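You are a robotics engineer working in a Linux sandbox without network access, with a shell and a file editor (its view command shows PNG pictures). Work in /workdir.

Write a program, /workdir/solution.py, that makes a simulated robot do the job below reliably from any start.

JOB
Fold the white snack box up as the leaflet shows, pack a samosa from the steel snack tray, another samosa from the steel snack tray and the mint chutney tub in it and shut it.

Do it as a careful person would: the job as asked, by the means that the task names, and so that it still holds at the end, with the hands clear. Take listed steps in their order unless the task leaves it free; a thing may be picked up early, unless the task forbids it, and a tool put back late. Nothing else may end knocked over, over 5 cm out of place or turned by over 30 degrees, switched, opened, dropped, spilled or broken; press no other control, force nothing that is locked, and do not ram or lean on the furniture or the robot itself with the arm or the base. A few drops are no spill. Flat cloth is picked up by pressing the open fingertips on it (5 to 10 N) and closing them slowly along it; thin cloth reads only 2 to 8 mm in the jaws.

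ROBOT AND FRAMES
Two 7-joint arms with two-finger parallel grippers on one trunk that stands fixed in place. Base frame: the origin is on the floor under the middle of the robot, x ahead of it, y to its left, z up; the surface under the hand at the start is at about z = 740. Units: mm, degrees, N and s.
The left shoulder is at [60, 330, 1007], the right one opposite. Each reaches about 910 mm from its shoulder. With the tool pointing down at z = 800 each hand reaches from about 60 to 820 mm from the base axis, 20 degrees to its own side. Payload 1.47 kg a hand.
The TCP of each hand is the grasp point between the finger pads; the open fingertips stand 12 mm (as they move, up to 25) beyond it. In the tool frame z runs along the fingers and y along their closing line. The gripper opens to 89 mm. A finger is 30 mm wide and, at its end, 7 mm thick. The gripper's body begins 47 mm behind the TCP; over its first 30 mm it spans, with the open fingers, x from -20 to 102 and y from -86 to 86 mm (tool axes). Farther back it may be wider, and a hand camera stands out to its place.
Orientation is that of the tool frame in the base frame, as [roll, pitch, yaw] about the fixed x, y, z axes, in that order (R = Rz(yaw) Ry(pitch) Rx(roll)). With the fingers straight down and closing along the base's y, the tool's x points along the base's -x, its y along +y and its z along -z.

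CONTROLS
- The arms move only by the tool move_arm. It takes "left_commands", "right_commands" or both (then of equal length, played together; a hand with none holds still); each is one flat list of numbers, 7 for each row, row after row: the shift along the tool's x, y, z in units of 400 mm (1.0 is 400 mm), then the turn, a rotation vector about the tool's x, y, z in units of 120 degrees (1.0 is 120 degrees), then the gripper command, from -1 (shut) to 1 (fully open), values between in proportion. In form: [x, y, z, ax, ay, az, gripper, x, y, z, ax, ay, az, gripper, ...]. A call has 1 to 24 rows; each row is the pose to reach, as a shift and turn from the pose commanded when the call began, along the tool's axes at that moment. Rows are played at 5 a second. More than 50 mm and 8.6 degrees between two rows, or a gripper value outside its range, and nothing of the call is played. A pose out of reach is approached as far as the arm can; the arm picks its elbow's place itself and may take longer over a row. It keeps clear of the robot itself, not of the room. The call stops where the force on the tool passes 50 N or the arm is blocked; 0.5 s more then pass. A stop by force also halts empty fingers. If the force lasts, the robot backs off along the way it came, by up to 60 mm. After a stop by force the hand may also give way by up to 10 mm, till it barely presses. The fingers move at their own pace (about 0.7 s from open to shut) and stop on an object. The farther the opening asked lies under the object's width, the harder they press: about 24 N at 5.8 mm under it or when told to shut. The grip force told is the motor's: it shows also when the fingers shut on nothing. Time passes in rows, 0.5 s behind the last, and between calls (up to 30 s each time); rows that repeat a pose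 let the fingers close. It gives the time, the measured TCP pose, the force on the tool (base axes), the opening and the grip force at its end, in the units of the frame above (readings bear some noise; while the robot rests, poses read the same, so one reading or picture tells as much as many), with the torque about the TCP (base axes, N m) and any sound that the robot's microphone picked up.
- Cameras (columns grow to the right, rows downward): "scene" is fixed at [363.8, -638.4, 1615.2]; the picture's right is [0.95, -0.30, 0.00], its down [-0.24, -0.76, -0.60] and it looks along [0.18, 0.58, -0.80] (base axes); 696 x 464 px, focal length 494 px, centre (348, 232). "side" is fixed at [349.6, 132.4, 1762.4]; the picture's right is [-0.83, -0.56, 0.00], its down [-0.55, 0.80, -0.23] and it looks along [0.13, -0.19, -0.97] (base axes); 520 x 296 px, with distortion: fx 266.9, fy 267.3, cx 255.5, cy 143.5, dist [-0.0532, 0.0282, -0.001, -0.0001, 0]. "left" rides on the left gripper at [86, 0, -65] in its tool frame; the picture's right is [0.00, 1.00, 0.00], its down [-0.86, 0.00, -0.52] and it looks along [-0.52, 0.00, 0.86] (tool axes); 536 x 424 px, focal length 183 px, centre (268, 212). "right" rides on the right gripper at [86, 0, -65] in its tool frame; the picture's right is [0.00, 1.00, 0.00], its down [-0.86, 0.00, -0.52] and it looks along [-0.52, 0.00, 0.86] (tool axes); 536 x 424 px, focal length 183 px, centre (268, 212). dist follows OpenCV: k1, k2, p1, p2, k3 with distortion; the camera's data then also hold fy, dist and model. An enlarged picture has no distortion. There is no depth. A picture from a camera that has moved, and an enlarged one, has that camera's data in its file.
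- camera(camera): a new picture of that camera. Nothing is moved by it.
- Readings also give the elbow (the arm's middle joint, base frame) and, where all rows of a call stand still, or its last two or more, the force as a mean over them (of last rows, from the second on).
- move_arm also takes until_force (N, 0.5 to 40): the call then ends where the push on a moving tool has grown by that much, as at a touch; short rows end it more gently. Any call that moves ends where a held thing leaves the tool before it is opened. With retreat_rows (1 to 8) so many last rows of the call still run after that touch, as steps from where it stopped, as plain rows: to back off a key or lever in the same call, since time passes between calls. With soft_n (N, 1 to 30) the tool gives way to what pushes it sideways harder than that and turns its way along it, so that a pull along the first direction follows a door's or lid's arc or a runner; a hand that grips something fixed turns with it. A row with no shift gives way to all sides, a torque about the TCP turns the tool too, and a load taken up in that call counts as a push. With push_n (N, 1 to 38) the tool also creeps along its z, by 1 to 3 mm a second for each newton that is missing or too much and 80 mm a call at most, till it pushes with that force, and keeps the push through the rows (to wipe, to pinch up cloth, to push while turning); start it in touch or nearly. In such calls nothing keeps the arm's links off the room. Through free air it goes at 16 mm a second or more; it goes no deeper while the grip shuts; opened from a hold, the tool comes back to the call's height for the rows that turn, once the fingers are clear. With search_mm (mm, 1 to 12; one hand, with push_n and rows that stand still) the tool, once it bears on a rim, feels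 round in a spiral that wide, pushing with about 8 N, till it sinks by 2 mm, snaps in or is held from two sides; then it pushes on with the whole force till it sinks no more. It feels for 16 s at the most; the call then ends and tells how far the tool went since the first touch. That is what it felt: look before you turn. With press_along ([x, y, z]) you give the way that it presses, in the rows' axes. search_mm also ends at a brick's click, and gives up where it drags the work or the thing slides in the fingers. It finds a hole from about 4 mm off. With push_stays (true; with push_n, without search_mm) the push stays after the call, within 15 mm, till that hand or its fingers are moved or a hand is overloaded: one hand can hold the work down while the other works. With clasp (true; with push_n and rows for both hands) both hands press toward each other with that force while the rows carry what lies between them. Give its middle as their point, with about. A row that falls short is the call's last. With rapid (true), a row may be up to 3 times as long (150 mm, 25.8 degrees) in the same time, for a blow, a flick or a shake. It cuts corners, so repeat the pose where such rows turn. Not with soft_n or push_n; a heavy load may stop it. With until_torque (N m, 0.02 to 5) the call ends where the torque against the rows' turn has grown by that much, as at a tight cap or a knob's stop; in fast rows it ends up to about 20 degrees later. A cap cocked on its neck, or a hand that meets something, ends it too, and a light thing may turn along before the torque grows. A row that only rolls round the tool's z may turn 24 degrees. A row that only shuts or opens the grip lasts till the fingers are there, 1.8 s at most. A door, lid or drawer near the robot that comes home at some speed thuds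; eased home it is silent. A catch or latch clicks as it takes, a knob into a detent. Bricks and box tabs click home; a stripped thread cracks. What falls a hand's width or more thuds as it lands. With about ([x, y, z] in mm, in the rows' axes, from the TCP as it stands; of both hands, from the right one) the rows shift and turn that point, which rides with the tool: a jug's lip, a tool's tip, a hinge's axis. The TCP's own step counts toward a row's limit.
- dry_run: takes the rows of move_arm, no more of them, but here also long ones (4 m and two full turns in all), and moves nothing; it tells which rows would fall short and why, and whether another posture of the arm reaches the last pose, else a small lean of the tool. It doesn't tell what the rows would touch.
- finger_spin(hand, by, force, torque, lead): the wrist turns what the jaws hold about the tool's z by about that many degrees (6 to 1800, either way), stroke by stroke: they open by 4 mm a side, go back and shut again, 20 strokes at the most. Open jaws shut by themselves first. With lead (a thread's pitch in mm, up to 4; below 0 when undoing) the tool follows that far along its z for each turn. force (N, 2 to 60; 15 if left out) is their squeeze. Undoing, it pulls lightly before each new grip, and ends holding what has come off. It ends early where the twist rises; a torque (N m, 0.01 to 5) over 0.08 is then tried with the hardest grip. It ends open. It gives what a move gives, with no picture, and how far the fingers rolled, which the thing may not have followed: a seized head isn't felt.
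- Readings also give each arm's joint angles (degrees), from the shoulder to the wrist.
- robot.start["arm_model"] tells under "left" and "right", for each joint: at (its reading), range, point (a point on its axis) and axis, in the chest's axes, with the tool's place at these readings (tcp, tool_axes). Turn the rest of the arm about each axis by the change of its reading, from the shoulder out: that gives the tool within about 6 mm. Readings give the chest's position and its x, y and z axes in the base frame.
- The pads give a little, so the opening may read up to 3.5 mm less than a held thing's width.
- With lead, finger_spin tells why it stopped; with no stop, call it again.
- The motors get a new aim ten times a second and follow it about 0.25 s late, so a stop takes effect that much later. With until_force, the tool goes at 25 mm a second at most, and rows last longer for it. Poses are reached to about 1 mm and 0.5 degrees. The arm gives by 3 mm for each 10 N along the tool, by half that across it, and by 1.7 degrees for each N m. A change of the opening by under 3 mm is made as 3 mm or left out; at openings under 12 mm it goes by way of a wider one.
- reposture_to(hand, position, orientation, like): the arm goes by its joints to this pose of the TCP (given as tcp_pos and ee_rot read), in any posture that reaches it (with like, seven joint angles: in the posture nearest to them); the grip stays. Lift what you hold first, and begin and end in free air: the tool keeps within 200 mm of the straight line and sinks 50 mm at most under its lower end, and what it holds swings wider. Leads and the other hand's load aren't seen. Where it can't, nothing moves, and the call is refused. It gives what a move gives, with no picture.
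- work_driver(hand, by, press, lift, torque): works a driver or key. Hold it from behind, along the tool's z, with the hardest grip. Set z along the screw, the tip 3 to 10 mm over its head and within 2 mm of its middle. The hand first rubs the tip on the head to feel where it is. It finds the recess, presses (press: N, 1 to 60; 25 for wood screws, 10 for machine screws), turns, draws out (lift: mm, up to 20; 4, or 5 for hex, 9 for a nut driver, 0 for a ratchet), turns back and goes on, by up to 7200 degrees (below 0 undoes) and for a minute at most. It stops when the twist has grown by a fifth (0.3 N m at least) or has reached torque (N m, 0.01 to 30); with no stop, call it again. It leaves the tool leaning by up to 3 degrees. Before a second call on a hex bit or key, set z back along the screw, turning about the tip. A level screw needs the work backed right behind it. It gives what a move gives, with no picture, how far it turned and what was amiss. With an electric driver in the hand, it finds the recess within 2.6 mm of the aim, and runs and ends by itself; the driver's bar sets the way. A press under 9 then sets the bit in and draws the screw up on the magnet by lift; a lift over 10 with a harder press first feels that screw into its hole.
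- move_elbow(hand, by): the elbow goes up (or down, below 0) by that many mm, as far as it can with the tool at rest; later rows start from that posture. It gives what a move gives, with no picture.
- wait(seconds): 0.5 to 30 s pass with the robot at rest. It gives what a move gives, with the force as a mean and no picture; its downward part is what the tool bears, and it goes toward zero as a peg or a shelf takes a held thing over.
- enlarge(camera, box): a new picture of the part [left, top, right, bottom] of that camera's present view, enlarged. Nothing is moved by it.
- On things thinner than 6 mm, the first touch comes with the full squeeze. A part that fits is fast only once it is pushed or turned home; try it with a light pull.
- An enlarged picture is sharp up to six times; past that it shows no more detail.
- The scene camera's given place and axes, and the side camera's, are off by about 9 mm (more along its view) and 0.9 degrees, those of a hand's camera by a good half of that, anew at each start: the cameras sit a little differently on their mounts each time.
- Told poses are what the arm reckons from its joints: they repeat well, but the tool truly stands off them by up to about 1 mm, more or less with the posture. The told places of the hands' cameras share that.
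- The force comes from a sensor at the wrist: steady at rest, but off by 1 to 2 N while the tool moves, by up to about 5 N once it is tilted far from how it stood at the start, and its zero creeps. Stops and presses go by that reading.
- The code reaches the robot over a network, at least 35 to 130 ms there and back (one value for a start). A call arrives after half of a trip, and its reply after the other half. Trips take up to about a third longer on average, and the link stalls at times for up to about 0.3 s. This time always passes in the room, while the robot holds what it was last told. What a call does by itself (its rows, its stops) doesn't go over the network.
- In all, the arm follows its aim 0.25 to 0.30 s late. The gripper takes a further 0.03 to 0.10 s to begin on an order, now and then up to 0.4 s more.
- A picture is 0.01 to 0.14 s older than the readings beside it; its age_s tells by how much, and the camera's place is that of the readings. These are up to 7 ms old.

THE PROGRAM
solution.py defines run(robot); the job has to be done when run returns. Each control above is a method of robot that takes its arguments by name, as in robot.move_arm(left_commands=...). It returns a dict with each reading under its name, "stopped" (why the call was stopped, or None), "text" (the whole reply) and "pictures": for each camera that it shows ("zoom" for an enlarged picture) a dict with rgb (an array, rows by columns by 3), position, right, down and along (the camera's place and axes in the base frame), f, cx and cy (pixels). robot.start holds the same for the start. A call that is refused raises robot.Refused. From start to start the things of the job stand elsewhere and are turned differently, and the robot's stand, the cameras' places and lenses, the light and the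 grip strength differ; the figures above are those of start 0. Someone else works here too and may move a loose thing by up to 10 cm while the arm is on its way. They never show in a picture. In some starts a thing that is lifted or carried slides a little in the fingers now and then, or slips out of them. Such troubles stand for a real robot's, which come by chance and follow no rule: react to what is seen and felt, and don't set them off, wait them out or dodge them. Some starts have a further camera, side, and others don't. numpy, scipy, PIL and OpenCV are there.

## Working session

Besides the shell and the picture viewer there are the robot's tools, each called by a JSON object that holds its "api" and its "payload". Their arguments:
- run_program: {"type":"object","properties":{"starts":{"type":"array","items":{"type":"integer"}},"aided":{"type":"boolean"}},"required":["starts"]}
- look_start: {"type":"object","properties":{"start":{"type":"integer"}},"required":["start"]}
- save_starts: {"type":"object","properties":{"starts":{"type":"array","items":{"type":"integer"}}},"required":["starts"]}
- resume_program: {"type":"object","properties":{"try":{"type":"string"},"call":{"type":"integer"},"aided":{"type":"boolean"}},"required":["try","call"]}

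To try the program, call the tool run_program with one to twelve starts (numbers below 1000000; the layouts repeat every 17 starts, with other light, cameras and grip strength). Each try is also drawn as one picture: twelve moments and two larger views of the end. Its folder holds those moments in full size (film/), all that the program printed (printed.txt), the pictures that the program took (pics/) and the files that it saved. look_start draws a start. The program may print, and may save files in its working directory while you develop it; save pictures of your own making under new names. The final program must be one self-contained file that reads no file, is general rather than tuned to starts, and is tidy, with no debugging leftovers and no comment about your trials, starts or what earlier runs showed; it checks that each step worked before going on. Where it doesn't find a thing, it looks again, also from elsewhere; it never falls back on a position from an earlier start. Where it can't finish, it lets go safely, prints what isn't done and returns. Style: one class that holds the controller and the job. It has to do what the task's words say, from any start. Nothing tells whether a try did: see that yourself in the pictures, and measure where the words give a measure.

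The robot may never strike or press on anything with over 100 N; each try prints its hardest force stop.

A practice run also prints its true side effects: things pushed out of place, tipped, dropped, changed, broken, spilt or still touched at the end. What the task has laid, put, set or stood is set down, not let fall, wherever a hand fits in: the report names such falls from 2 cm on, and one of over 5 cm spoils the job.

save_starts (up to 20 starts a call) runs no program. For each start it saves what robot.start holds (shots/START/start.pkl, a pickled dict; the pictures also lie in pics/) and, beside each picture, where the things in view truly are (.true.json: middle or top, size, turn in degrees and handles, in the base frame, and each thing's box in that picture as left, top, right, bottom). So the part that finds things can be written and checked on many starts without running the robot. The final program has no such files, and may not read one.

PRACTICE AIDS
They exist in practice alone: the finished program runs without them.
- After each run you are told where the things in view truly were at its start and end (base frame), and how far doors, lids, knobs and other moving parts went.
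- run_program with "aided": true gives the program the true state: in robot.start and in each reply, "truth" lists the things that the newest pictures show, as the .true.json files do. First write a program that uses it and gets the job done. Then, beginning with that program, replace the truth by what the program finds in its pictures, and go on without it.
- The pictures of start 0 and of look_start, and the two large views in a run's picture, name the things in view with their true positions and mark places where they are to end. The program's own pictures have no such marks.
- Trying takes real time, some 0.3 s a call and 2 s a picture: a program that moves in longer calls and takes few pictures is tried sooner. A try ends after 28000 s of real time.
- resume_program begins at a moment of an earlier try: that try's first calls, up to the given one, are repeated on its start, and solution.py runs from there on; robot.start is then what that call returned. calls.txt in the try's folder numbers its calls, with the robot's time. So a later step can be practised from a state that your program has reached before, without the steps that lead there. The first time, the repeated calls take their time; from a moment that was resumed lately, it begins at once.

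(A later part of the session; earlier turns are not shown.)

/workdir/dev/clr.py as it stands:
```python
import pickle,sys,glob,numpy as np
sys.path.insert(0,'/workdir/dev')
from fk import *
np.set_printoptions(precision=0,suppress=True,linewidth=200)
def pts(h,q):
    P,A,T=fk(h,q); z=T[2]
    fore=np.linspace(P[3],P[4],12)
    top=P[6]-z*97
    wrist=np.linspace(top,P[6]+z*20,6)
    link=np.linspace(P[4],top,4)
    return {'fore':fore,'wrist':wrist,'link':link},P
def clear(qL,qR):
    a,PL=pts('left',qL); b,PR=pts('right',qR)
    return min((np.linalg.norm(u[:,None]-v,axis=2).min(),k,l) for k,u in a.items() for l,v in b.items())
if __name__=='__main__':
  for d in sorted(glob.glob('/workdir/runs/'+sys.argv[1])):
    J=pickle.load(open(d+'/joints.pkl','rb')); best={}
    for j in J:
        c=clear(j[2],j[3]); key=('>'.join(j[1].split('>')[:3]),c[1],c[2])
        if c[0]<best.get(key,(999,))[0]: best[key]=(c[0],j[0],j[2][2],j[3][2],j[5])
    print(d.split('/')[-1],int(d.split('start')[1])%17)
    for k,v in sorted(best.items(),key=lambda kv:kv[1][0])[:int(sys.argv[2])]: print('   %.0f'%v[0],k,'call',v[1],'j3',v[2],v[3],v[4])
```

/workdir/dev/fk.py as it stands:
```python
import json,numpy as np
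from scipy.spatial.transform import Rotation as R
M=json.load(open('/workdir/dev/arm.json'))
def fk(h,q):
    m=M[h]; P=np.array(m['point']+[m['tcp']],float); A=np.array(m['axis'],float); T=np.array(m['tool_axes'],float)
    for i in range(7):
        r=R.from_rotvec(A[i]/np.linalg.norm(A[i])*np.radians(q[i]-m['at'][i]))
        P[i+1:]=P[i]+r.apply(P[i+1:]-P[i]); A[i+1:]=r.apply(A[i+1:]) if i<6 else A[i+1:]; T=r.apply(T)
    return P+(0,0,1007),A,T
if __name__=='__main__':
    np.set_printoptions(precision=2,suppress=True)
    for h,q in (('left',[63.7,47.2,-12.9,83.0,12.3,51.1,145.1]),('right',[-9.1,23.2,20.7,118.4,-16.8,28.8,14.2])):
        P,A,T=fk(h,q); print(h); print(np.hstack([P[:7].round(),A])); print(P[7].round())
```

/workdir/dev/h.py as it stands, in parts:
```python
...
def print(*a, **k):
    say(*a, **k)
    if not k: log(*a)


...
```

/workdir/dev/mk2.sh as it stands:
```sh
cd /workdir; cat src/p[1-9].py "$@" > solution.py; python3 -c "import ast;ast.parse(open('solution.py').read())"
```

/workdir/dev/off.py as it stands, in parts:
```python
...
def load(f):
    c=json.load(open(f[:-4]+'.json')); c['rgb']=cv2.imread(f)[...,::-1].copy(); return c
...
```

{"api": "run_program", "payload": {"starts": [188,175,181,187,190,193], "aided": true}}

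```text
start 188: the program ran to its end; ended at 852 s after 398 calls; force stops 0; side effects: none; picture: runs/105_start188/film.png
truly, at the start (base frame, mm): white snack box middle [440.0, -240.0, 741.0], turned 180.0 degrees; samosa middle [380.0, 48.0, 754.0], turned -49.0 degrees; white snack box inside top [440.0, -242.0, 742.0], turned 180.0 degrees; samosa middle [447.0, 98.0, 754.0], turned 1.0 degrees; mint chutney tub middle [524.0, 142.0, 756.0], turned -57.0 degrees; steel snack tray middle [449.0, 92.0, 746.0], turned -57.0 degrees; white snack box inner wall middle [440.0, -72.0, 741.0], turned to -0.0 degrees (shut 90.0, open 0.0); white snack box back wall middle [440.0, -348.0, 741.0], turned to -0.0 degrees (shut 90.0, open 0.0); white snack box right side middle [316.0, -240.0, 741.0], turned to -0.0 degrees (shut 90.0, open 0.0); white snack box front wall middle [440.0, -133.0, 741.0], turned to -0.0 degrees (shut 90.0, open 0.0); white snack box wall top middle [440.0, -102.0, 741.0], turned to -0.0 degrees (shut 90.0, open 0.0); white snack box left side middle [564.0, -241.0, 741.0], turned to 0.0 degrees (shut 90.0, open 0.0); white snack box right back ear middle [316.0, -347.0, 741.0], turned to 0.0 degrees (shut 90.0, open 0.0); white snack box right front ear middle [316.0, -133.0, 741.0], turned to -0.0 degrees (shut 90.0, open 0.0); white snack box left back ear middle [563.0, -347.0, 741.0], turned to 0.0 degrees (shut 90.0, open 0.0); white snack box left front ear middle [564.0, -134.0, 741.0], turned to -0.0 degrees (shut 90.0, open 0.0)
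truly, at the end (base frame, mm): white snack box middle [449.0, -156.0, 741.0], turned 175.0 degrees; samosa middle [400.0, -166.0, 752.0], turned -5.0 degrees; white snack box inside top [449.0, -158.0, 742.0], turned 175.0 degrees; samosa middle [493.0, -176.0, 752.0], turned -6.0 degrees; mint chutney tub middle [449.0, -133.0, 754.0], turned -65.0 degrees; white snack box wall top middle [457.0, -79.0, 797.0], turned to 86.9 degrees (shut 90.0, open 0.0); white snack box lid flap middle [456.0, -86.0, 773.0], turned to 87.8 degrees (shut 90.0, open 0.0); white snack box front wall middle [457.0, -77.0, 769.0], turned to 89.5 degrees (shut 90.0, open 0.0); white snack box inner wall middle [456.0, -82.0, 770.0], turned to 92.4 degrees (shut 90.0, open 0.0); white snack box left front ear middle [523.0, -86.0, 769.0], turned to 89.6 degrees (shut 90.0, open 0.0); white snack box right front ear middle [390.0, -73.0, 769.0], turned to 89.6 degrees (shut 90.0, open 0.0); white snack box lid middle [449.0, -162.0, 797.0], turned to 92.1 degrees (shut 90.0, open 0.0); white snack box right lid wing middle [359.0, -150.0, 775.0], turned to 95.6 degrees (shut 90.0, open 0.0); white snack box left lid wing middle [539.0, -166.0, 775.0], turned to 95.2 degrees (shut 90.0, open 0.0); steel snack tray middle [449.0, 92.0, 746.0], turned -57.0 degrees; white snack box right side middle [354.0, -148.0, 769.0], turned to 90.1 degrees (shut 90.0, open 0.0)
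truly, parts that move: white snack box inner wall turns from 90 (shut) to 0 (open) degrees: -0 at the start, -0 to 132.7 on the way, 92.4 at the end; white snack box back wall turns from 90 (shut) to 0 (open) degrees: -0 at the start, -0 to 90.4 on the way, 87.9 at the end; white snack box right side turns from 90 (shut) to 0 (open) degrees: -0 at the start, -0 to 154 on the way, 90.1 at the end; white snack box front wall turns from 90 (shut) to 0 (open) degrees: -0 at the start, -0.1 to 90.6 on the way, 89.5 at the end; white snack box wall top turns from 90 (shut) to 0 (open) degrees: -0 at the start, -0 to 91.3 on the way, 86.9 at the end; white snack box left side turns from 90 (shut) to 0 (open) degrees: 0 at the start, 0 to 155.1 on the way, 89.7 at the end; white snack box right back ear turns from 90 (shut) to 0 (open) degrees: 0 at the start, -44.6 to 154.2 on the way, 89.5 at the end; white snack box right front ear turns from 90 (shut) to 0 (open) degrees: -0 at the start, -44.7 to 154.3 on the way, 89.6 at the end
The box is folded, packed and shut.
END 851.5 || front:90 top:87 inn:92 back:88 lid:92 flap:88 NS:90 NW:96 NBE:90 NFE:90 FS:90 FW:95 FBE:90 FFE:90 @449,-156,175

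start 175: the program ran to its end; ended at 917 s after 436 calls; force stops 0; side effects: none; picture: runs/105_start175/film.png
truly, at the start (base frame, mm): white snack box middle [509.0, -240.0, 741.0], turned -20.0 degrees; samosa middle [543.0, 192.0, 754.0], turned -46.0 degrees; white snack box inside top [509.0, -238.0, 742.0], turned -20.0 degrees; samosa middle [461.0, 208.0, 754.0], turned -96.0 degrees; mint chutney tub middle [627.0, 165.0, 756.0], turned -104.0 degrees; white snack box back wall middle [545.0, -138.0, 741.0], turned to -0.0 degrees (shut 90.0, open 0.0); white snack box right side middle [625.0, -282.0, 741.0], turned to -0.0 degrees (shut 90.0, open 0.0); white snack box right back ear middle [661.0, -182.0, 741.0], turned to 0.0 degrees (shut 90.0, open 0.0); white snack box left side middle [392.0, -197.0, 741.0], turned to 0.0 degrees (shut 90.0, open 0.0); white snack box left back ear middle [429.0, -97.0, 741.0], turned to 0.0 degrees (shut 90.0, open 0.0); white snack box front wall middle [472.0, -341.0, 741.0], turned to -0.0 degrees (shut 90.0, open 0.0); white snack box lid middle [581.0, -41.0, 741.0], turned to 0.0 degrees (shut 90.0, open 0.0); white snack box right front ear middle [588.0, -382.0, 741.0], turned to -0.0 degrees (shut 90.0, open 0.0); white snack box wall top middle [461.0, -369.0, 741.0], turned to 0.0 degrees (shut 90.0, open 0.0); white snack box right lid wing middle [690.0, -76.0, 741.0], turned to 0.0 degrees (shut 90.0, open 0.0); steel snack tray middle [540.0, 187.0, 746.0], turned -104.0 degrees
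truly, at the end (base frame, mm): white snack box middle [498.0, -87.0, 741.0], turned -166.0 degrees; samosa middle [458.0, -109.0, 752.0], turned 14.0 degrees; white snack box inside top [498.0, -89.0, 742.0], turned -166.0 degrees; samosa middle [547.0, -88.0, 752.0], turned 14.0 degrees; mint chutney tub middle [493.0, -64.0, 754.0], turned -66.0 degrees; white snack box wall top middle [479.0, -12.0, 797.0], turned to 87.3 degrees (shut 90.0, open 0.0); white snack box front wall middle [479.0, -10.0, 769.0], turned to 89.5 degrees (shut 90.0, open 0.0); white snack box lid flap middle [481.0, -18.0, 771.0], turned to 87.1 degrees (shut 90.0, open 0.0); white snack box inner wall middle [480.0, -15.0, 770.0], turned to 92.0 degrees (shut 90.0, open 0.0); white snack box right front ear middle [415.0, -29.0, 769.0], turned to 89.6 degrees (shut 90.0, open 0.0); white snack box left front ear middle [544.0, 4.0, 769.0], turned to 89.6 degrees (shut 90.0, open 0.0); white snack box lid middle [500.0, -93.0, 796.0], turned to 92.8 degrees (shut 90.0, open 0.0); white snack box right lid wing middle [411.0, -111.0, 774.0], turned to 95.4 degrees (shut 90.0, open 0.0); white snack box left lid wing middle [586.0, -67.0, 774.0], turned to 95.4 degrees (shut 90.0, open 0.0); white snack box right side middle [405.0, -111.0, 769.0], turned to 89.9 degrees (shut 90.0, open 0.0); white snack box left side middle [591.0, -64.0, 769.0], turned to 90.1 degrees (shut 90.0, open 0.0)
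truly, parts that move: white snack box back wall turns from 90 (shut) to 0 (open) degrees: -0 at the start, -0 to 90.4 on the way, 87.9 at the end; white snack box right side turns from 90 (shut) to 0 (open) degrees: -0 at the start, -0 to 153.2 on the way, 89.9 at the end; white snack box right back ear turns from 90 (shut) to 0 (open) degrees: 0 at the start, -40.9 to 154.3 on the way, 89.5 at the end; white snack box left side turns from 90 (shut) to 0 (open) degrees: 0 at the start, 0 to 153.5 on the way, 90.1 at the end; white snack box left back ear turns from 90 (shut) to 0 (open) degrees: 0 at the start, -41.9 to 152.6 on the way, 89.5 at the end; white snack box front wall turns from 90 (shut) to 0 (open) degrees: -0 at the start, -0.1 to 90.6 on the way, 89.5 at the end; white snack box lid turns from 90 (shut) to 0 (open) degrees: 0 at the start, -1.7 to 93.4 on the way, 92.8 at the end; white snack box right front ear turns from 90 (shut) to 0 (open) degrees: -0 at the start, -41 to 152.8 on the way, 89.6 at the end
The box is folded, packed and shut.
END 916.7 || front:90 top:87 inn:92 back:88 lid:93 flap:87 NS:90 NW:95 NBE:90 NFE:90 FS:90 FW:95 FBE:90 FFE:90 @498,-87,554

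start 181: the program ran to its end; ended at 856 s after 410 calls; force stops 0; side effects: none; picture: runs/105_start181/film.png
truly, at the start (base frame, mm): white snack box middle [422.0, -239.0, 741.0], turned -151.0 degrees; samosa middle [312.0, 59.0, 754.0], turned -81.0 degrees; white snack box inside top [423.0, -240.0, 742.0], turned -151.0 degrees; samosa middle [396.0, 64.0, 754.0], turned -31.0 degrees; mint chutney tub middle [484.0, 59.0, 756.0], turned -89.0 degrees; white snack box back wall middle [474.0, -333.0, 741.0], turned to -0.0 degrees (shut 90.0, open 0.0); white snack box right back ear middle [365.0, -392.0, 741.0], turned to 0.0 degrees (shut 90.0, open 0.0); white snack box right side middle [313.0, -298.0, 741.0], turned to -0.0 degrees (shut 90.0, open 0.0); white snack box lid middle [524.0, -424.0, 741.0], turned to 0.0 degrees (shut 90.0, open 0.0); white snack box left back ear middle [582.0, -273.0, 741.0], turned to 0.0 degrees (shut 90.0, open 0.0); white snack box left side middle [531.0, -179.0, 741.0], turned to 0.0 degrees (shut 90.0, open 0.0); white snack box front wall middle [370.0, -144.0, 741.0], turned to -0.0 degrees (shut 90.0, open 0.0); white snack box right lid wing middle [425.0, -483.0, 741.0], turned to 0.0 degrees (shut 90.0, open 0.0); steel snack tray middle [394.0, 59.0, 746.0], turned -89.0 degrees; white snack box left lid wing middle [626.0, -373.0, 741.0], turned to 0.0 degrees (shut 90.0, open 0.0); white snack box right front ear middle [262.0, -205.0, 741.0], turned to -0.0 degrees (shut 90.0, open 0.0)
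truly, at the end (base frame, mm): white snack box middle [473.0, -143.0, 741.0], turned 171.0 degrees; samosa middle [422.0, -148.0, 752.0], turned -9.0 degrees; white snack box inside top [473.0, -144.0, 742.0], turned 171.0 degrees; samosa middle [517.0, -177.0, 752.0], turned -130.0 degrees; mint chutney tub middle [476.0, -118.0, 754.0], turned -70.0 degrees; white snack box wall top middle [486.0, -66.0, 797.0], turned to 86.9 degrees (shut 90.0, open 0.0); white snack box lid flap middle [484.0, -73.0, 773.0], turned to 87.8 degrees (shut 90.0, open 0.0); white snack box front wall middle [486.0, -64.0, 769.0], turned to 89.5 degrees (shut 90.0, open 0.0); white snack box inner wall middle [485.0, -69.0, 770.0], turned to 92.4 degrees (shut 90.0, open 0.0); white snack box right front ear middle [419.0, -56.0, 769.0], turned to 89.6 degrees (shut 90.0, open 0.0); white snack box left front ear middle [551.0, -78.0, 768.0], turned to 89.6 degrees (shut 90.0, open 0.0); white snack box lid middle [472.0, -148.0, 797.0], turned to 92.1 degrees (shut 90.0, open 0.0); white snack box right lid wing middle [383.0, -130.0, 775.0], turned to 94.9 degrees (shut 90.0, open 0.0); white snack box left lid wing middle [562.0, -160.0, 775.0], turned to 95.1 degrees (shut 90.0, open 0.0); steel snack tray middle [394.0, 58.0, 746.0], turned -89.0 degrees; white snack box right side middle [378.0, -127.0, 769.0], turned to 89.5 degrees (shut 90.0, open 0.0)
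truly, parts that move: white snack box back wall turns from 90 (shut) to 0 (open) degrees: -0 at the start, -0.1 to 90.4 on the way, 87.9 at the end; white snack box right back ear turns from 90 (shut) to 0 (open) degrees: 0 at the start, -42.8 to 155.2 on the way, 89.5 at the end; white snack box right side turns from 90 (shut) to 0 (open) degrees: -0 at the start, -0 to 153.6 on the way, 89.5 at the end; white snack box lid turns from 90 (shut) to 0 (open) degrees: 0 at the start, -1.6 to 92.5 on the way, 92.1 at the end; white snack box left back ear turns from 90 (shut) to 0 (open) degrees: 0 at the start, -38.3 to 154 on the way, 89.5 at the end; white snack box left side turns from 90 (shut) to 0 (open) degrees: 0 at the start, 0 to 152.6 on the way, 90.5 at the end; white snack box front wall turns from 90 (shut) to 0 (open) degrees: -0 at the start, -0.1 to 90.6 on the way, 89.5 at the end; white snack box right lid wing turns from 90 (shut) to 0 (open) degrees: 0 at the start, 0 to 162.3 on the way, 94.9 at the end
The box is folded, packed and shut.
END 856.2 || front:90 top:87 inn:92 back:88 lid:92 flap:88 NS:90 NW:95 NBE:90 NFE:90 FS:90 FW:95 FBE:90 FFE:90 @473,-143,171

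start 187: the program ran to its end; ended at 819 s after 383 calls; force stops 0; side effects: none; picture: runs/105_start187/film.png
truly, at the start (base frame, mm): white snack box middle [499.0, -129.0, 741.0], turned -158.0 degrees; samosa middle [565.0, 157.0, 756.0], turned 92.0 degrees; white snack box inside top [499.0, -130.0, 742.0], turned -158.0 degrees; samosa middle [617.0, 91.0, 756.0], turned 42.0 degrees; mint chutney tub middle [520.0, 233.0, 757.0], turned 34.0 degrees; white snack box right side middle [384.0, -175.0, 741.0], turned to 0.0 degrees (shut 90.0, open 0.0); white snack box right back ear middle [424.0, -274.0, 741.0], turned to -0.0 degrees (shut 90.0, open 0.0); white snack box back wall middle [539.0, -229.0, 741.0], turned to -0.0 degrees (shut 90.0, open 0.0); white snack box right front ear middle [345.0, -76.0, 741.0], turned to 0.0 degrees (shut 90.0, open 0.0); white snack box front wall middle [459.0, -29.0, 741.0], turned to 0.0 degrees (shut 90.0, open 0.0); white snack box wall top middle [448.0, -1.0, 741.0], turned to 0.0 degrees (shut 90.0, open 0.0); white snack box inner wall middle [437.0, 27.0, 741.0], turned to 0.0 degrees (shut 90.0, open 0.0); white snack box left side middle [614.0, -83.0, 741.0], turned to -0.2 degrees (shut 90.0, open 0.0); white snack box right lid wing middle [473.0, -372.0, 741.0], turned to 0.0 degrees (shut 90.0, open 0.0); white snack box lid middle [577.0, -326.0, 741.0], turned to -0.0 degrees (shut 90.0, open 0.0); white snack box left back ear middle [653.0, -182.0, 741.0], turned to 0.0 degrees (shut 90.0, open 0.0)
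truly, at the end (base frame, mm): white snack box middle [460.0, -143.0, 741.0], turned -167.0 degrees; samosa middle [418.0, -167.0, 752.0], turned 13.0 degrees; white snack box inside top [461.0, -144.0, 742.0], turned -167.0 degrees; samosa middle [506.0, -146.0, 752.0], turned 13.0 degrees; mint chutney tub middle [454.0, -120.0, 754.0], turned 76.0 degrees; white snack box wall top middle [442.0, -67.0, 797.0], turned to 87.4 degrees (shut 90.0, open 0.0); white snack box lid flap middle [444.0, -73.0, 773.0], turned to 87.7 degrees (shut 90.0, open 0.0); white snack box front wall middle [442.0, -65.0, 769.0], turned to 89.5 degrees (shut 90.0, open 0.0); white snack box inner wall middle [443.0, -70.0, 770.0], turned to 91.9 degrees (shut 90.0, open 0.0); white snack box right front ear middle [378.0, -83.0, 768.0], turned to 89.6 degrees (shut 90.0, open 0.0); white snack box left front ear middle [507.0, -52.0, 769.0], turned to 89.6 degrees (shut 90.0, open 0.0); white snack box lid middle [462.0, -148.0, 797.0], turned to 92.2 degrees (shut 90.0, open 0.0); white snack box right lid wing middle [373.0, -165.0, 775.0], turned to 95.2 degrees (shut 90.0, open 0.0); white snack box left lid wing middle [549.0, -123.0, 775.0], turned to 95.8 degrees (shut 90.0, open 0.0); white snack box right side middle [367.0, -165.0, 769.0], turned to 90.7 degrees (shut 90.0, open 0.0); white snack box left side middle [554.0, -120.0, 769.0], turned to 90.4 degrees (shut 90.0, open 0.0)
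truly, parts that move: white snack box right side turns from 90 (shut) to 0 (open) degrees: 0 at the start, 0 to 153.1 on the way, 90.7 at the end; white snack box right back ear turns from 90 (shut) to 0 (open) degrees: -0 at the start, -41.1 to 154.7 on the way, 89.6 at the end; white snack box back wall turns from 90 (shut) to 0 (open) degrees: -0 at the start, -0 to 90.4 on the way, 87.9 at the end; white snack box right front ear turns from 90 (shut) to 0 (open) degrees: 0 at the start, -41.2 to 153.3 on the way, 89.6 at the end; white snack box front wall turns from 90 (shut) to 0 (open) degrees: 0 at the start, -0.1 to 90.6 on the way, 89.5 at the end; white snack box wall top turns from 90 (shut) to 0 (open) degrees: 0 at the start, 0 to 90.9 on the way, 87.4 at the end; white snack box inner wall turns from 90 (shut) to 0 (open) degrees: 0 at the start, 0 to 142.8 on the way, 91.9 at the end; white snack box left side turns from 90 (shut) to 0 (open) degrees: -0.2 at the start, -0.2 to 156.2 on the way, 90.4 at the end
The box is folded, packed and shut.
END 819.0 || front:90 top:87 inn:92 back:88 lid:92 flap:88 NS:91 NW:95 NBE:90 NFE:90 FS:90 FW:96 FBE:90 FFE:90 @460,-143,193

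start 190: the program ran to its end; ended at 886 s after 412 calls; force stops 0; side effects: none; picture: runs/105_start190/film.png
truly, at the start (base frame, mm): white snack box middle [382.0, -186.0, 741.0], turned -174.0 degrees; samosa middle [564.0, 197.0, 754.0], turned 92.0 degrees; white snack box inside top [382.0, -187.0, 742.0], turned -174.0 degrees; samosa middle [615.0, 131.0, 754.0], turned 42.0 degrees; mint chutney tub middle [520.0, 274.0, 756.0], turned 34.0 degrees; white snack box left side middle [506.0, -173.0, 741.0], turned to 0.0 degrees (shut 90.0, open 0.0); white snack box left front ear middle [494.0, -67.0, 741.0], turned to -0.0 degrees (shut 90.0, open 0.0); white snack box left back ear middle [517.0, -278.0, 741.0], turned to 0.0 degrees (shut 90.0, open 0.0); white snack box front wall middle [371.0, -79.0, 741.0], turned to -0.0 degrees (shut 90.0, open 0.0); white snack box back wall middle [394.0, -293.0, 741.0], turned to -0.0 degrees (shut 90.0, open 0.0); snack box leaflet middle [709.0, -205.0, 873.0], turned -101.0 degrees; white snack box wall top middle [368.0, -48.0, 741.0], turned to -0.0 degrees (shut 90.0, open 0.0); white snack box inner wall middle [364.0, -19.0, 741.0], turned to -0.0 degrees (shut 90.0, open 0.0); steel snack tray middle [570.0, 199.0, 746.0], turned 34.0 degrees; white snack box right side middle [259.0, -199.0, 741.0], turned to -0.0 degrees (shut 90.0, open 0.0); white snack box left lid wing middle [519.0, -388.0, 741.0], turned to 0.0 degrees (shut 90.0, open 0.0)
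truly, at the end (base frame, mm): white snack box middle [392.0, -177.0, 741.0], turned -177.0 degrees; samosa middle [353.0, -205.0, 752.0], turned -117.0 degrees; white snack box inside top [392.0, -178.0, 742.0], turned -177.0 degrees; samosa middle [437.0, -190.0, 752.0], turned 4.0 degrees; mint chutney tub middle [390.0, -155.0, 754.0], turned 67.0 degrees; white snack box wall top middle [387.0, -100.0, 797.0], turned to 85.3 degrees (shut 90.0, open 0.0); white snack box lid flap middle [388.0, -106.0, 774.0], turned to 88.1 degrees (shut 90.0, open 0.0); white snack box front wall middle [387.0, -97.0, 769.0], turned to 89.5 degrees (shut 90.0, open 0.0); white snack box inner wall middle [387.0, -103.0, 770.0], turned to 93.9 degrees (shut 90.0, open 0.0); white snack box left front ear middle [454.0, -96.0, 769.0], turned to 89.6 degrees (shut 90.0, open 0.0); white snack box right front ear middle [321.0, -104.0, 768.0], turned to 89.6 degrees (shut 90.0, open 0.0); white snack box lid middle [392.0, -183.0, 797.0], turned to 91.8 degrees (shut 90.0, open 0.0); white snack box right lid wing middle [302.0, -184.0, 776.0], turned to 96.4 degrees (shut 90.0, open 0.0); white snack box left lid wing middle [482.0, -173.0, 776.0], turned to 94.9 degrees (shut 90.0, open 0.0); white snack box left side middle [488.0, -171.0, 769.0], turned to 89.8 degrees (shut 90.0, open 0.0); white snack box right side middle [296.0, -183.0, 769.0], turned to 90.5 degrees (shut 90.0, open 0.0)
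truly, parts that move: white snack box left side turns from 90 (shut) to 0 (open) degrees: 0 at the start, 0 to 152.9 on the way, 89.8 at the end; white snack box left front ear turns from 90 (shut) to 0 (open) degrees: -0 at the start, -38.8 to 153 on the way, 89.6 at the end; white snack box left back ear turns from 90 (shut) to 0 (open) degrees: 0 at the start, -38.7 to 153.8 on the way, 89.5 at the end; white snack box front wall turns from 90 (shut) to 0 (open) degrees: -0 at the start, -0.1 to 90.6 on the way, 89.5 at the end; white snack box back wall turns from 90 (shut) to 0 (open) degrees: -0 at the start, -0 to 90.4 on the way, 87.9 at the end; white snack box wall top turns from 90 (shut) to 0 (open) degrees: -0 at the start, -0 to 91 on the way, 85.3 at the end; white snack box inner wall turns from 90 (shut) to 0 (open) degrees: -0 at the start, -0 to 137.7 on the way, 93.9 at the end; white snack box right side turns from 90 (shut) to 0 (open) degrees: -0 at the start, -0 to 155.4 on the way, 90.5 at the end
The box is folded, packed and shut.
END 885.9 || front:90 top:85 inn:94 back:88 lid:92 flap:88 NS:90 NW:96 NBE:90 NFE:90 FS:90 FW:95 FBE:90 FFE:90 @392,-177,183

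start 193: the program ran to its end; ended at 809 s after 379 calls; force stops 0; side effects: none; picture: runs/105_start193/film.png
truly, at the start (base frame, mm): white snack box middle [595.0, -82.0, 741.0], turned -174.0 degrees; samosa middle [689.0, 252.0, 754.0], turned -131.0 degrees; white snack box inside top [595.0, -83.0, 742.0], turned -174.0 degrees; samosa middle [748.0, 193.0, 754.0], turned -81.0 degrees; mint chutney tub middle [803.0, 123.0, 756.0], turned -139.0 degrees; white snack box inner wall middle [579.0, 85.0, 741.0], turned to -0.0 degrees (shut 90.0, open 0.0); white snack box wall top middle [582.0, 55.0, 741.0], turned to -0.0 degrees (shut 90.0, open 0.0); white snack box right front ear middle [462.0, 12.0, 741.0], turned to -0.0 degrees (shut 90.0, open 0.0); white snack box right side middle [472.0, -94.0, 741.0], turned to -0.0 degrees (shut 90.0, open 0.0); white snack box front wall middle [585.0, 25.0, 741.0], turned to -0.0 degrees (shut 90.0, open 0.0); white snack box right back ear middle [482.0, -200.0, 741.0], turned to 0.0 degrees (shut 90.0, open 0.0); steel snack tray middle [743.0, 190.0, 746.0], turned -139.0 degrees; white snack box left front ear middle [708.0, 36.0, 741.0], turned to -0.0 degrees (shut 90.0, open 0.0); white snack box back wall middle [606.0, -190.0, 741.0], turned to -0.0 degrees (shut 90.0, open 0.0); white snack box right lid wing middle [502.0, -308.0, 741.0], turned to 0.0 degrees (shut 90.0, open 0.0); roti cloth middle [606.0, 531.0, 753.0], its own corners [[530.0, 536.0, 741.0], [606.0, 578.0, 741.0], [732.0, 582.0, 741.0], [619.0, 480.0, 741.0]], 30% lying open
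truly, at the end (base frame, mm): white snack box middle [516.0, -82.0, 741.0], turned -172.0 degrees; samosa middle [470.0, -101.0, 752.0], turned 8.0 degrees; samosa middle [569.0, -98.0, 752.0], turned -111.0 degrees; mint chutney tub middle [511.0, -58.0, 754.0], turned -115.0 degrees; white snack box wall top middle [504.0, -5.0, 797.0], turned to 87.4 degrees (shut 90.0, open 0.0); white snack box lid flap middle [505.0, -11.0, 772.0], turned to 87.5 degrees (shut 90.0, open 0.0); white snack box front wall middle [504.0, -3.0, 769.0], turned to 89.5 degrees (shut 90.0, open 0.0); white snack box inner wall middle [505.0, -8.0, 770.0], turned to 91.8 degrees (shut 90.0, open 0.0); white snack box right front ear middle [438.0, -15.0, 769.0], turned to 89.6 degrees (shut 90.0, open 0.0); white snack box left front ear middle [570.0, 5.0, 769.0], turned to 89.6 degrees (shut 90.0, open 0.0); white snack box lid middle [517.0, -87.0, 797.0], turned to 92.4 degrees (shut 90.0, open 0.0); white snack box right lid wing middle [427.0, -97.0, 775.0], turned to 95.6 degrees (shut 90.0, open 0.0); white snack box left lid wing middle [606.0, -70.0, 775.0], turned to 95.1 degrees (shut 90.0, open 0.0); white snack box right side middle [421.0, -96.0, 769.0], turned to 89.8 degrees (shut 90.0, open 0.0); white snack box left side middle [611.0, -67.0, 769.0], turned to 89.8 degrees (shut 90.0, open 0.0); white snack box back wall middle [528.0, -161.0, 769.0], turned to 87.9 degrees (shut 90.0, open 0.0)
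truly, parts that move: white snack box inner wall turns from 90 (shut) to 0 (open) degrees: -0 at the start, -0 to 139.3 on the way, 91.8 at the end; white snack box wall top turns from 90 (shut) to 0 (open) degrees: -0 at the start, -0 to 91.1 on the way, 87.4 at the end; white snack box right front ear turns from 90 (shut) to 0 (open) degrees: -0 at the start, -53.8 to 156.1 on the way, 89.6 at the end; white snack box right side turns from 90 (shut) to 0 (open) degrees: -0 at the start, -0 to 156.2 on the way, 89.8 at the end; white snack box front wall turns from 90 (shut) to 0 (open) degrees: -0 at the start, -0.1 to 90.6 on the way, 89.5 at the end; white snack box right back ear turns from 90 (shut) to 0 (open) degrees: 0 at the start, -53.8 to 155.1 on the way, 89.5 at the end; white snack box left front ear turns from 90 (shut) to 0 (open) degrees: -0 at the start, -42.1 to 153.3 on the way, 89.6 at the end; white snack box back wall turns from 90 (shut) to 0 (open) degrees: -0 at the start, -0 to 90.4 on the way, 87.9 at the end
The box is folded, packed and shut.
END 809.4 || front:90 top:87 inn:92 back:88 lid:92 flap:88 NS:90 NW:96 NBE:90 NFE:90 FS:90 FW:95 FBE:90 FFE:90 @516,-82,188
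```

```bash
cd /workdir; python3 dev/clr.py '105_*' 4; for d in runs/105_*; do echo $d; grep -h "spread" $d/trace.txt | grep reposture | cut -c1-220;  grep -h '!!' $d/trace.txt | sed 's/^\([0-9]*\) [0-9]*s \([^ ]*\) .*!! /\2 /' | sed 's/[0-9.]\+/N/g' | sort | uniq -c | sort -rn | cut -c1-170| head -8; done
```

```text
105_start175 5
   113 ('fold>pry', 'link', 'link') call 126 j3 0.0 40.6 [507. -98. 555.]
   114 ('fold>pry>press', 'link', 'link') call 124 j3 -0.1 38.6 [507. -98. 555.]
   117 ('fold>pry>settle', 'link', 'link') call 128 j3 0.0 38.8 [507. -98. 555.]
   117 ('fold>pry>travel', 'link', 'link') call 122 j3 -0.2 39.0 [507. -98. 555.]
105_start181 11
   105 ('fold>pry', 'link', 'link') call 70 j3 -8.5 38.4 [ 434. -226.  188.]
   112 ('fold>pry>press', 'wrist', 'link') call 68 j3 -8.6 34.2 [ 434. -226.  188.]
   112 ('fold>pry', 'link', 'fore') call 71 j3 -8.5 37.0 [ 434. -226.  188.]
   113 ('fold>pry>settle', 'link', 'fore') call 72 j3 -8.5 35.3 [ 434. -226.  188.]
105_start187 0
   111 ('fold>pry', 'link', 'link') call 76 j3 -17.3 40.2 [ 467. -152.  194.]
   116 ('fold>pry>press', 'link', 'link') call 74 j3 -17.4 37.6 [ 467. -152.  194.]
   117 ('fold>pry>settle', 'link', 'link') call 78 j3 -17.3 37.9 [ 467. -152.  194.]
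   119 ('fold>pry>travel', 'link', 'link') call 72 j3 -17.4 38.1 [ 467. -152.  194.]
105_start188 1
   110 ('fold>pry', 'link', 'link') call 62 j3 -11.7 40.8 [ 428. -234.  184.]
   116 ('fold>pry>press', 'link', 'link') call 68 j3 -11.7 35.1 [ 428. -234.  184.]
   118 ('fold>pry>settle', 'link', 'link') call 72 j3 -11.6 36.0 [ 428. -234.  184.]
   121 ('fold>pry', 'link', 'fore') call 63 j3 -11.7 39.7 [ 428. -234.  184.]
105_start190 3
   116 ('fold>pry', 'link', 'link') call 69 j3 -7.2 43.6 [ 400. -187.  184.]
   120 ('fold>pry>press', 'link', 'link') call 75 j3 -7.2 37.3 [ 400. -187.  184.]
   123 ('fold_front>raise_front', 'wrist', 'link') call 158 j3 -5.9 56.4 [ 395. -183.  183.]
   124 ('fold_front>raise_front>wait', 'wrist', 'link') call 159 j3 -5.9 56.4 [ 395. -183.  183.]
105_start193 6
   114 ('fold>pry', 'link', 'link') call 43 j3 -17.0 0.9 [520. -93. 187.]
   115 ('fold>pry>press', 'link', 'link') call 41 j3 -17.0 1.2 [520. -93. 187.]
   119 ('fold>travel', 'wrist', 'wrist') call 58 j3 -17.2 3.3 [523. -92. 189.]
   120 ('fold>pry>travel', 'link', 'link') call 39 j3 -17.0 1.3 [520. -93. 187.]
runs/105_start175
121 275s fold>spread_elbow>reposture reposture_to | l [ -0.8 -57.2   1.4] F[-1.5 -1.1 23.8] w47.9/6 j[ -0. 144.] | r [-171.9    6.   153. ] F[ 0.8 -0.4 -0.5] w15.6/0 j[47. 30.] || NS:89 NBE:-18 NFE:-18 @507,-97,555
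      1 fold_front>lock_front>press heard: click, click
runs/105_start181
57 130s fold>spread_elbow>reposture reposture_to | l [ -1.7 -54.5   1.9] F[-1.  -0.7 23.2] w48.5/6 j[ -9. 146.] | r [-171.1    4.8  153.4] F[ 0.2 -0.2  0.3] w16.3/0 j[55. 21.] || NS:89 NBE:-20 NFE:-20 @436,-227,188
      1 fold_front>lock_front>press heard: click, click
runs/105_start187
71 160s fold>spread_elbow>reposture reposture_to | l [ -0.6 -55.7   1.8] F[-0.5 -1.3 25.1] w48.4/7 j[-17. 140.] | r [-171.3    4.6  153.2] F[0.1 0.2 0.4] w16.0/0 j[50. 27.] || NS:90 NBE:-19 NFE:-19 @468,-152,194
      1 fold_front>lock_front>press heard: click, click
runs/105_start188
57 131s fold>spread_elbow>reposture reposture_to | l [ -1.3 -56.9   1.7] F[-1.6 -0.3 22.7] w46.7/6 j[-12. 141.] | r [-171.1    5.4  153.8] F[0.2 0.1 0.2] w16.3/0 j[55. 21.] || NS:89 NBE:-21 NFE:-21 @429,-233,184
      1 fold_front>lock_front>press heard: click, click
runs/105_start190
64 147s fold>spread_elbow>reposture reposture_to | l [ -0.2 -57.3   1. ] F[-1.1 -0.8 24.2] w48.0/6 j[ -7. 143.] | r [-171.4    5.3  152.9] F[ 0.1 -0.6  0.3] w16.0/0 j[60. 28.] || NS:90 NBE:-25 NFE:-25 @399,-187,184
      1 fold_front>lock_front>press heard: click, click
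runs/105_start193
67 152s fold>spread_elbow>reposture reposture_to | l [ -0.3 -56.1   1.5] F[-1.6 -0.5 23.1] w43.9/6 j[-17. 127.] | r [-171.5    5.1  153.9] F[ 0.3 -0.2 -0.1] w16.1/0 j[50. 36.] || NS:90 NBE:-28 NFE:-28 @523,-92,188
      1 fold_front>lock_front>press heard: click, click
```

```bash
cd /workdir; python3 - <<'E'
import pickle,glob,sys,numpy as np,re
sys.path.insert(0,'dev')
from fk import *
np.set_printoptions(precision=0,suppress=True,linewidth=200)
for d in sorted(glob.glob('runs/105_*'))+['runs/103_start188','runs/103_start175']:
    J=pickle.load(open(d+'/joints.pkl','rb'))
    R=np.array([j[3] for j in J]); E=np.array([fk('right',q)[0][3] for q in R])
    print(d,R.min(0),R.max(0),'elbow',E.min(0),E.max(0))
E
cat dev/summ.py; python3 dev/summ.py '105_*' 2>&1 | cut -c1-220 | head -40
```

```text
runs/105_start175 [ -86.  -50.  -30.   74.  -48.   19. -143.] [ 23.  54. 130. 156.  28.  91. 140.] elbow [-121. -507. 1139.] [ 327. -260. 1305.]
runs/105_start181 [-102.  -50.  -25.   98.  -45.   21.  -90.] [ 25.  34. 115. 171.  57.  90. 156.] elbow [-120. -457. 1226.] [ 256. -160. 1305.]
runs/105_start187 [ -56.  -50.  -51.   92.  -46.   23. -140.] [ 83.  44.  54. 159.  36.  84. 112.] elbow [-122. -476. 1187.] [ 292. -242. 1305.]
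runs/105_start188 [ -84.  -50.  -55.  117.  -45.   22. -133.] [ 91.  33.  71. 171.  60.  94. 126.] elbow [-121. -529. 1227.] [ 249. -217. 1305.]
runs/105_start190 [ -61.  -50.  -35.  120.  -48.   16. -156.] [ 42.  31.  68. 175.  55.  82. 120.] elbow [-121. -437. 1236.] [ 245. -217. 1304.]
runs/105_start193 [ -57.  -50.  -28.   77.  -51.   28. -142.] [ 45.  57.  60. 152.  26.  79. 126.] elbow [-120. -488. 1136.] [ 328. -257. 1304.]
runs/103_start188 [ -40.  -50.  -55.  114.  -37.   18. -133.] [ 91.  30.  36. 170.  49.  94. 137.] elbow [-120. -529. 1227.] [ 248. -279. 1305.]
runs/103_start175 [ -86.  -50.  -30.   73.  -39.   19. -144.] [ 24.  54. 130. 156.  40.  91. 140.] elbow [-122. -506. 1138.] [ 327. -257. 1305.]
import sys,glob,re,os,numpy as np
for run in sorted(sum((glob.glob('/workdir/runs/'+p) for p in sys.argv[1:]),[])):
    T=open(run+'/trace.txt').read().splitlines(); L=open(run+'/log.txt').read()
    def n(p): return sum(bool(re.search(p,l)) for l in T)
    F=[(max([np.linalg.norm([float(x) for x in f.split()]) for f in re.findall(r'F\[([^\]]*)\]',l)] or [0]),l.split()[2]) for l in T]
    def mf(p): return max([max([np.linalg.norm([float(x) for x in f.split()]) for f in re.findall(r'F\[([^\]]*)\]',l)] or [0]) for l in T if re.search(p,l)] or [0])
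    err=np.array([[float(x) for x in m.split()] for m in re.findall(r'^  #\d+ \d+s [ .\d]+\[([^\]]*)\]',L,re.M)] or [[0,0,0]])
    ang=[f'{a}:{b}({c})' for a,b,c in re.findall(r' (NS|FS|NW|FW|flap):(\d+)\(([-+]\d+)\)',L) if int(b)>5]
    print(os.path.basename(run)[4:],'drags',n(r'drag>travel'),'pull',n('pull>travel'),'pry',n(r'pry>press'),'bends',n(r' fold>travel'),'ears',n('turn_ear>travel'),'lock',n('lock_front>press'),'picks',n(r'pick>') or n(r'set_down')//2,'looks',n('reach_for>photograph'),
      'Fswing %.0f'%mf(r'swing_lid '),'FAILED',L.count('FAILED'),'maxerr',abs(err).max(axis=0),'heard',sorted(set(re.findall(r'heard: ?([a-z, ]*)',' '.join(T)))),' '.join(ang))
start175 drags 11 pull 0 pry 6 bends 0 ears 4 lock 3 picks 3 looks 3 Fswing 3 FAILED 0 maxerr [1.3 1.9 0.4] heard ['click, click '] NS:89(+0) FS:91(+0) flap:84(-2) FW:96(+1) NW:96(+1) FW:96(-6) flap:87(-5)
start181 drags 4 pull 0 pry 7 bends 0 ears 4 lock 3 picks 3 looks 4 Fswing 2 FAILED 0 maxerr [3.1 4.7 0.7] heard ['click, click '] NS:89(+0) FS:91(-1) flap:86(-1) FW:95(-0) NW:95(+0) NS:90(+6) flap:88(-14)
start187 drags 3 pull 0 pry 6 bends 0 ears 4 lock 3 picks 3 looks 4 Fswing 2 FAILED 0 maxerr [2.3 2.5 1. ] heard ['click, click '] NS:90(+0) FS:93(-1) flap:86(-2) FW:96(+0) NW:95(+0) NS:91(+6) FW:96(+7)
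start188 drags 4 pull 0 pry 7 bends 0 ears 4 lock 3 picks 3 looks 3 Fswing 3 FAILED 0 maxerr [6.  1.7 0.7] heard ['click, click '] NS:89(-0) FS:92(-0) flap:85(-2) FW:95(+0) NW:96(+0) NS:90(+10) FS:90(-6) NW:96(-5) FW:95(
start190 drags 2 pull 0 pry 11 bends 0 ears 4 lock 3 picks 3 looks 4 Fswing 3 FAILED 0 maxerr [2.4 4.9 0.7] heard ['click, click '] NS:90(+0) FS:90(-1) flap:85(-2) FW:95(+1) NW:97(+0) NS:90(+6) FW:95(-5) flap:88(-11)
start193 drags 2 pull 0 pry 6 bends 1 ears 4 lock 3 picks 3 looks 4 Fswing 3 FAILED 0 maxerr [1.6 2.1 0.7] heard ['click, click '] NS:93(+0) NS:90(-0) FS:91(-0) flap:86(-2) FW:95(-0) NW:96(-0)
```

View /workdir/runs/105_start188/film.png

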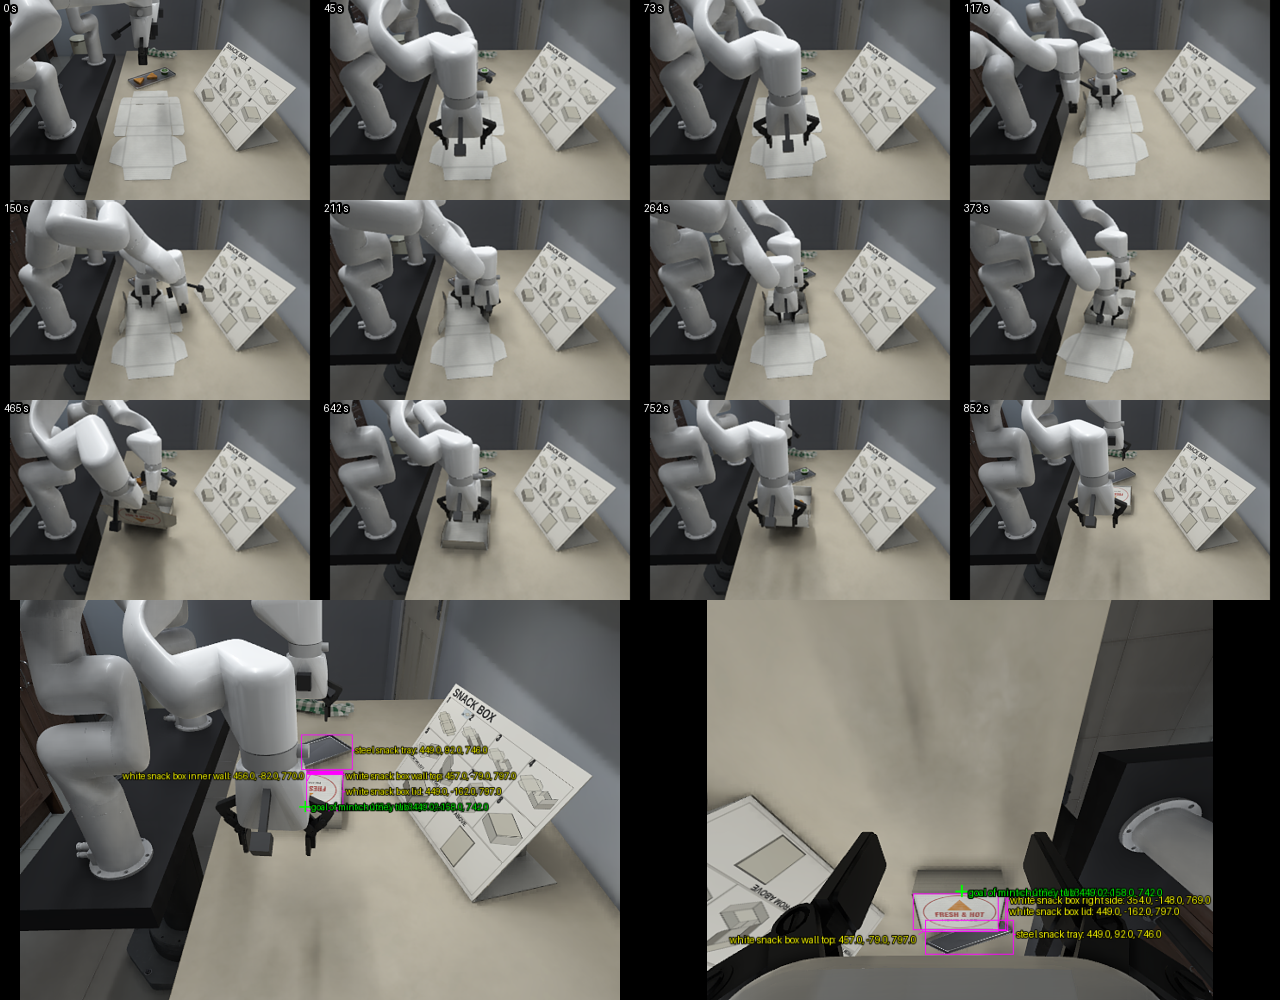

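```bash
cd /workdir; cp -r src src_v5; sh dev/mk2.sh src/end.py; cp solution.py dev/final_v3.py; diff dev/final_v2.py dev/final_v3.py; awk 'length>132' solution.py | wc -l; python3 -c "import ast;ast.parse(open('solution.py').read())"; tail -5 solution.py
```

```text
7a8
> from contextlib import suppress
399a401,406
>     def spread_elbow(self, hand, pose, swivel):
>         """Go to a pose in free air and swivel the elbow out there, if it can, so that the forearm keeps off the other arm."""
>         self.travel(hand, pose)
>         with suppress(self.robot.Refused):
>             self.reposture(hand, *pose[:2], swivel)
> 
1052,1053c1059
<                 self.travel(hand, self.blade((0, y, 150), side, side, lean, 46))
<                 self.reposture(hand, *self.aim[hand][:2], swivel=35)
---
>                 self.spread_elbow(hand, self.blade((0, y, 150), side, side, lean, 46), 35)
1122a1129,1130
>                     if name == 'far side':
>                         self.spread_elbow(hand, at(length + 5, 150, 12), 45)
0
            print(f'The hands could not be taken clear: {trouble}.')


def run(robot):
    Packer(robot).run()
```

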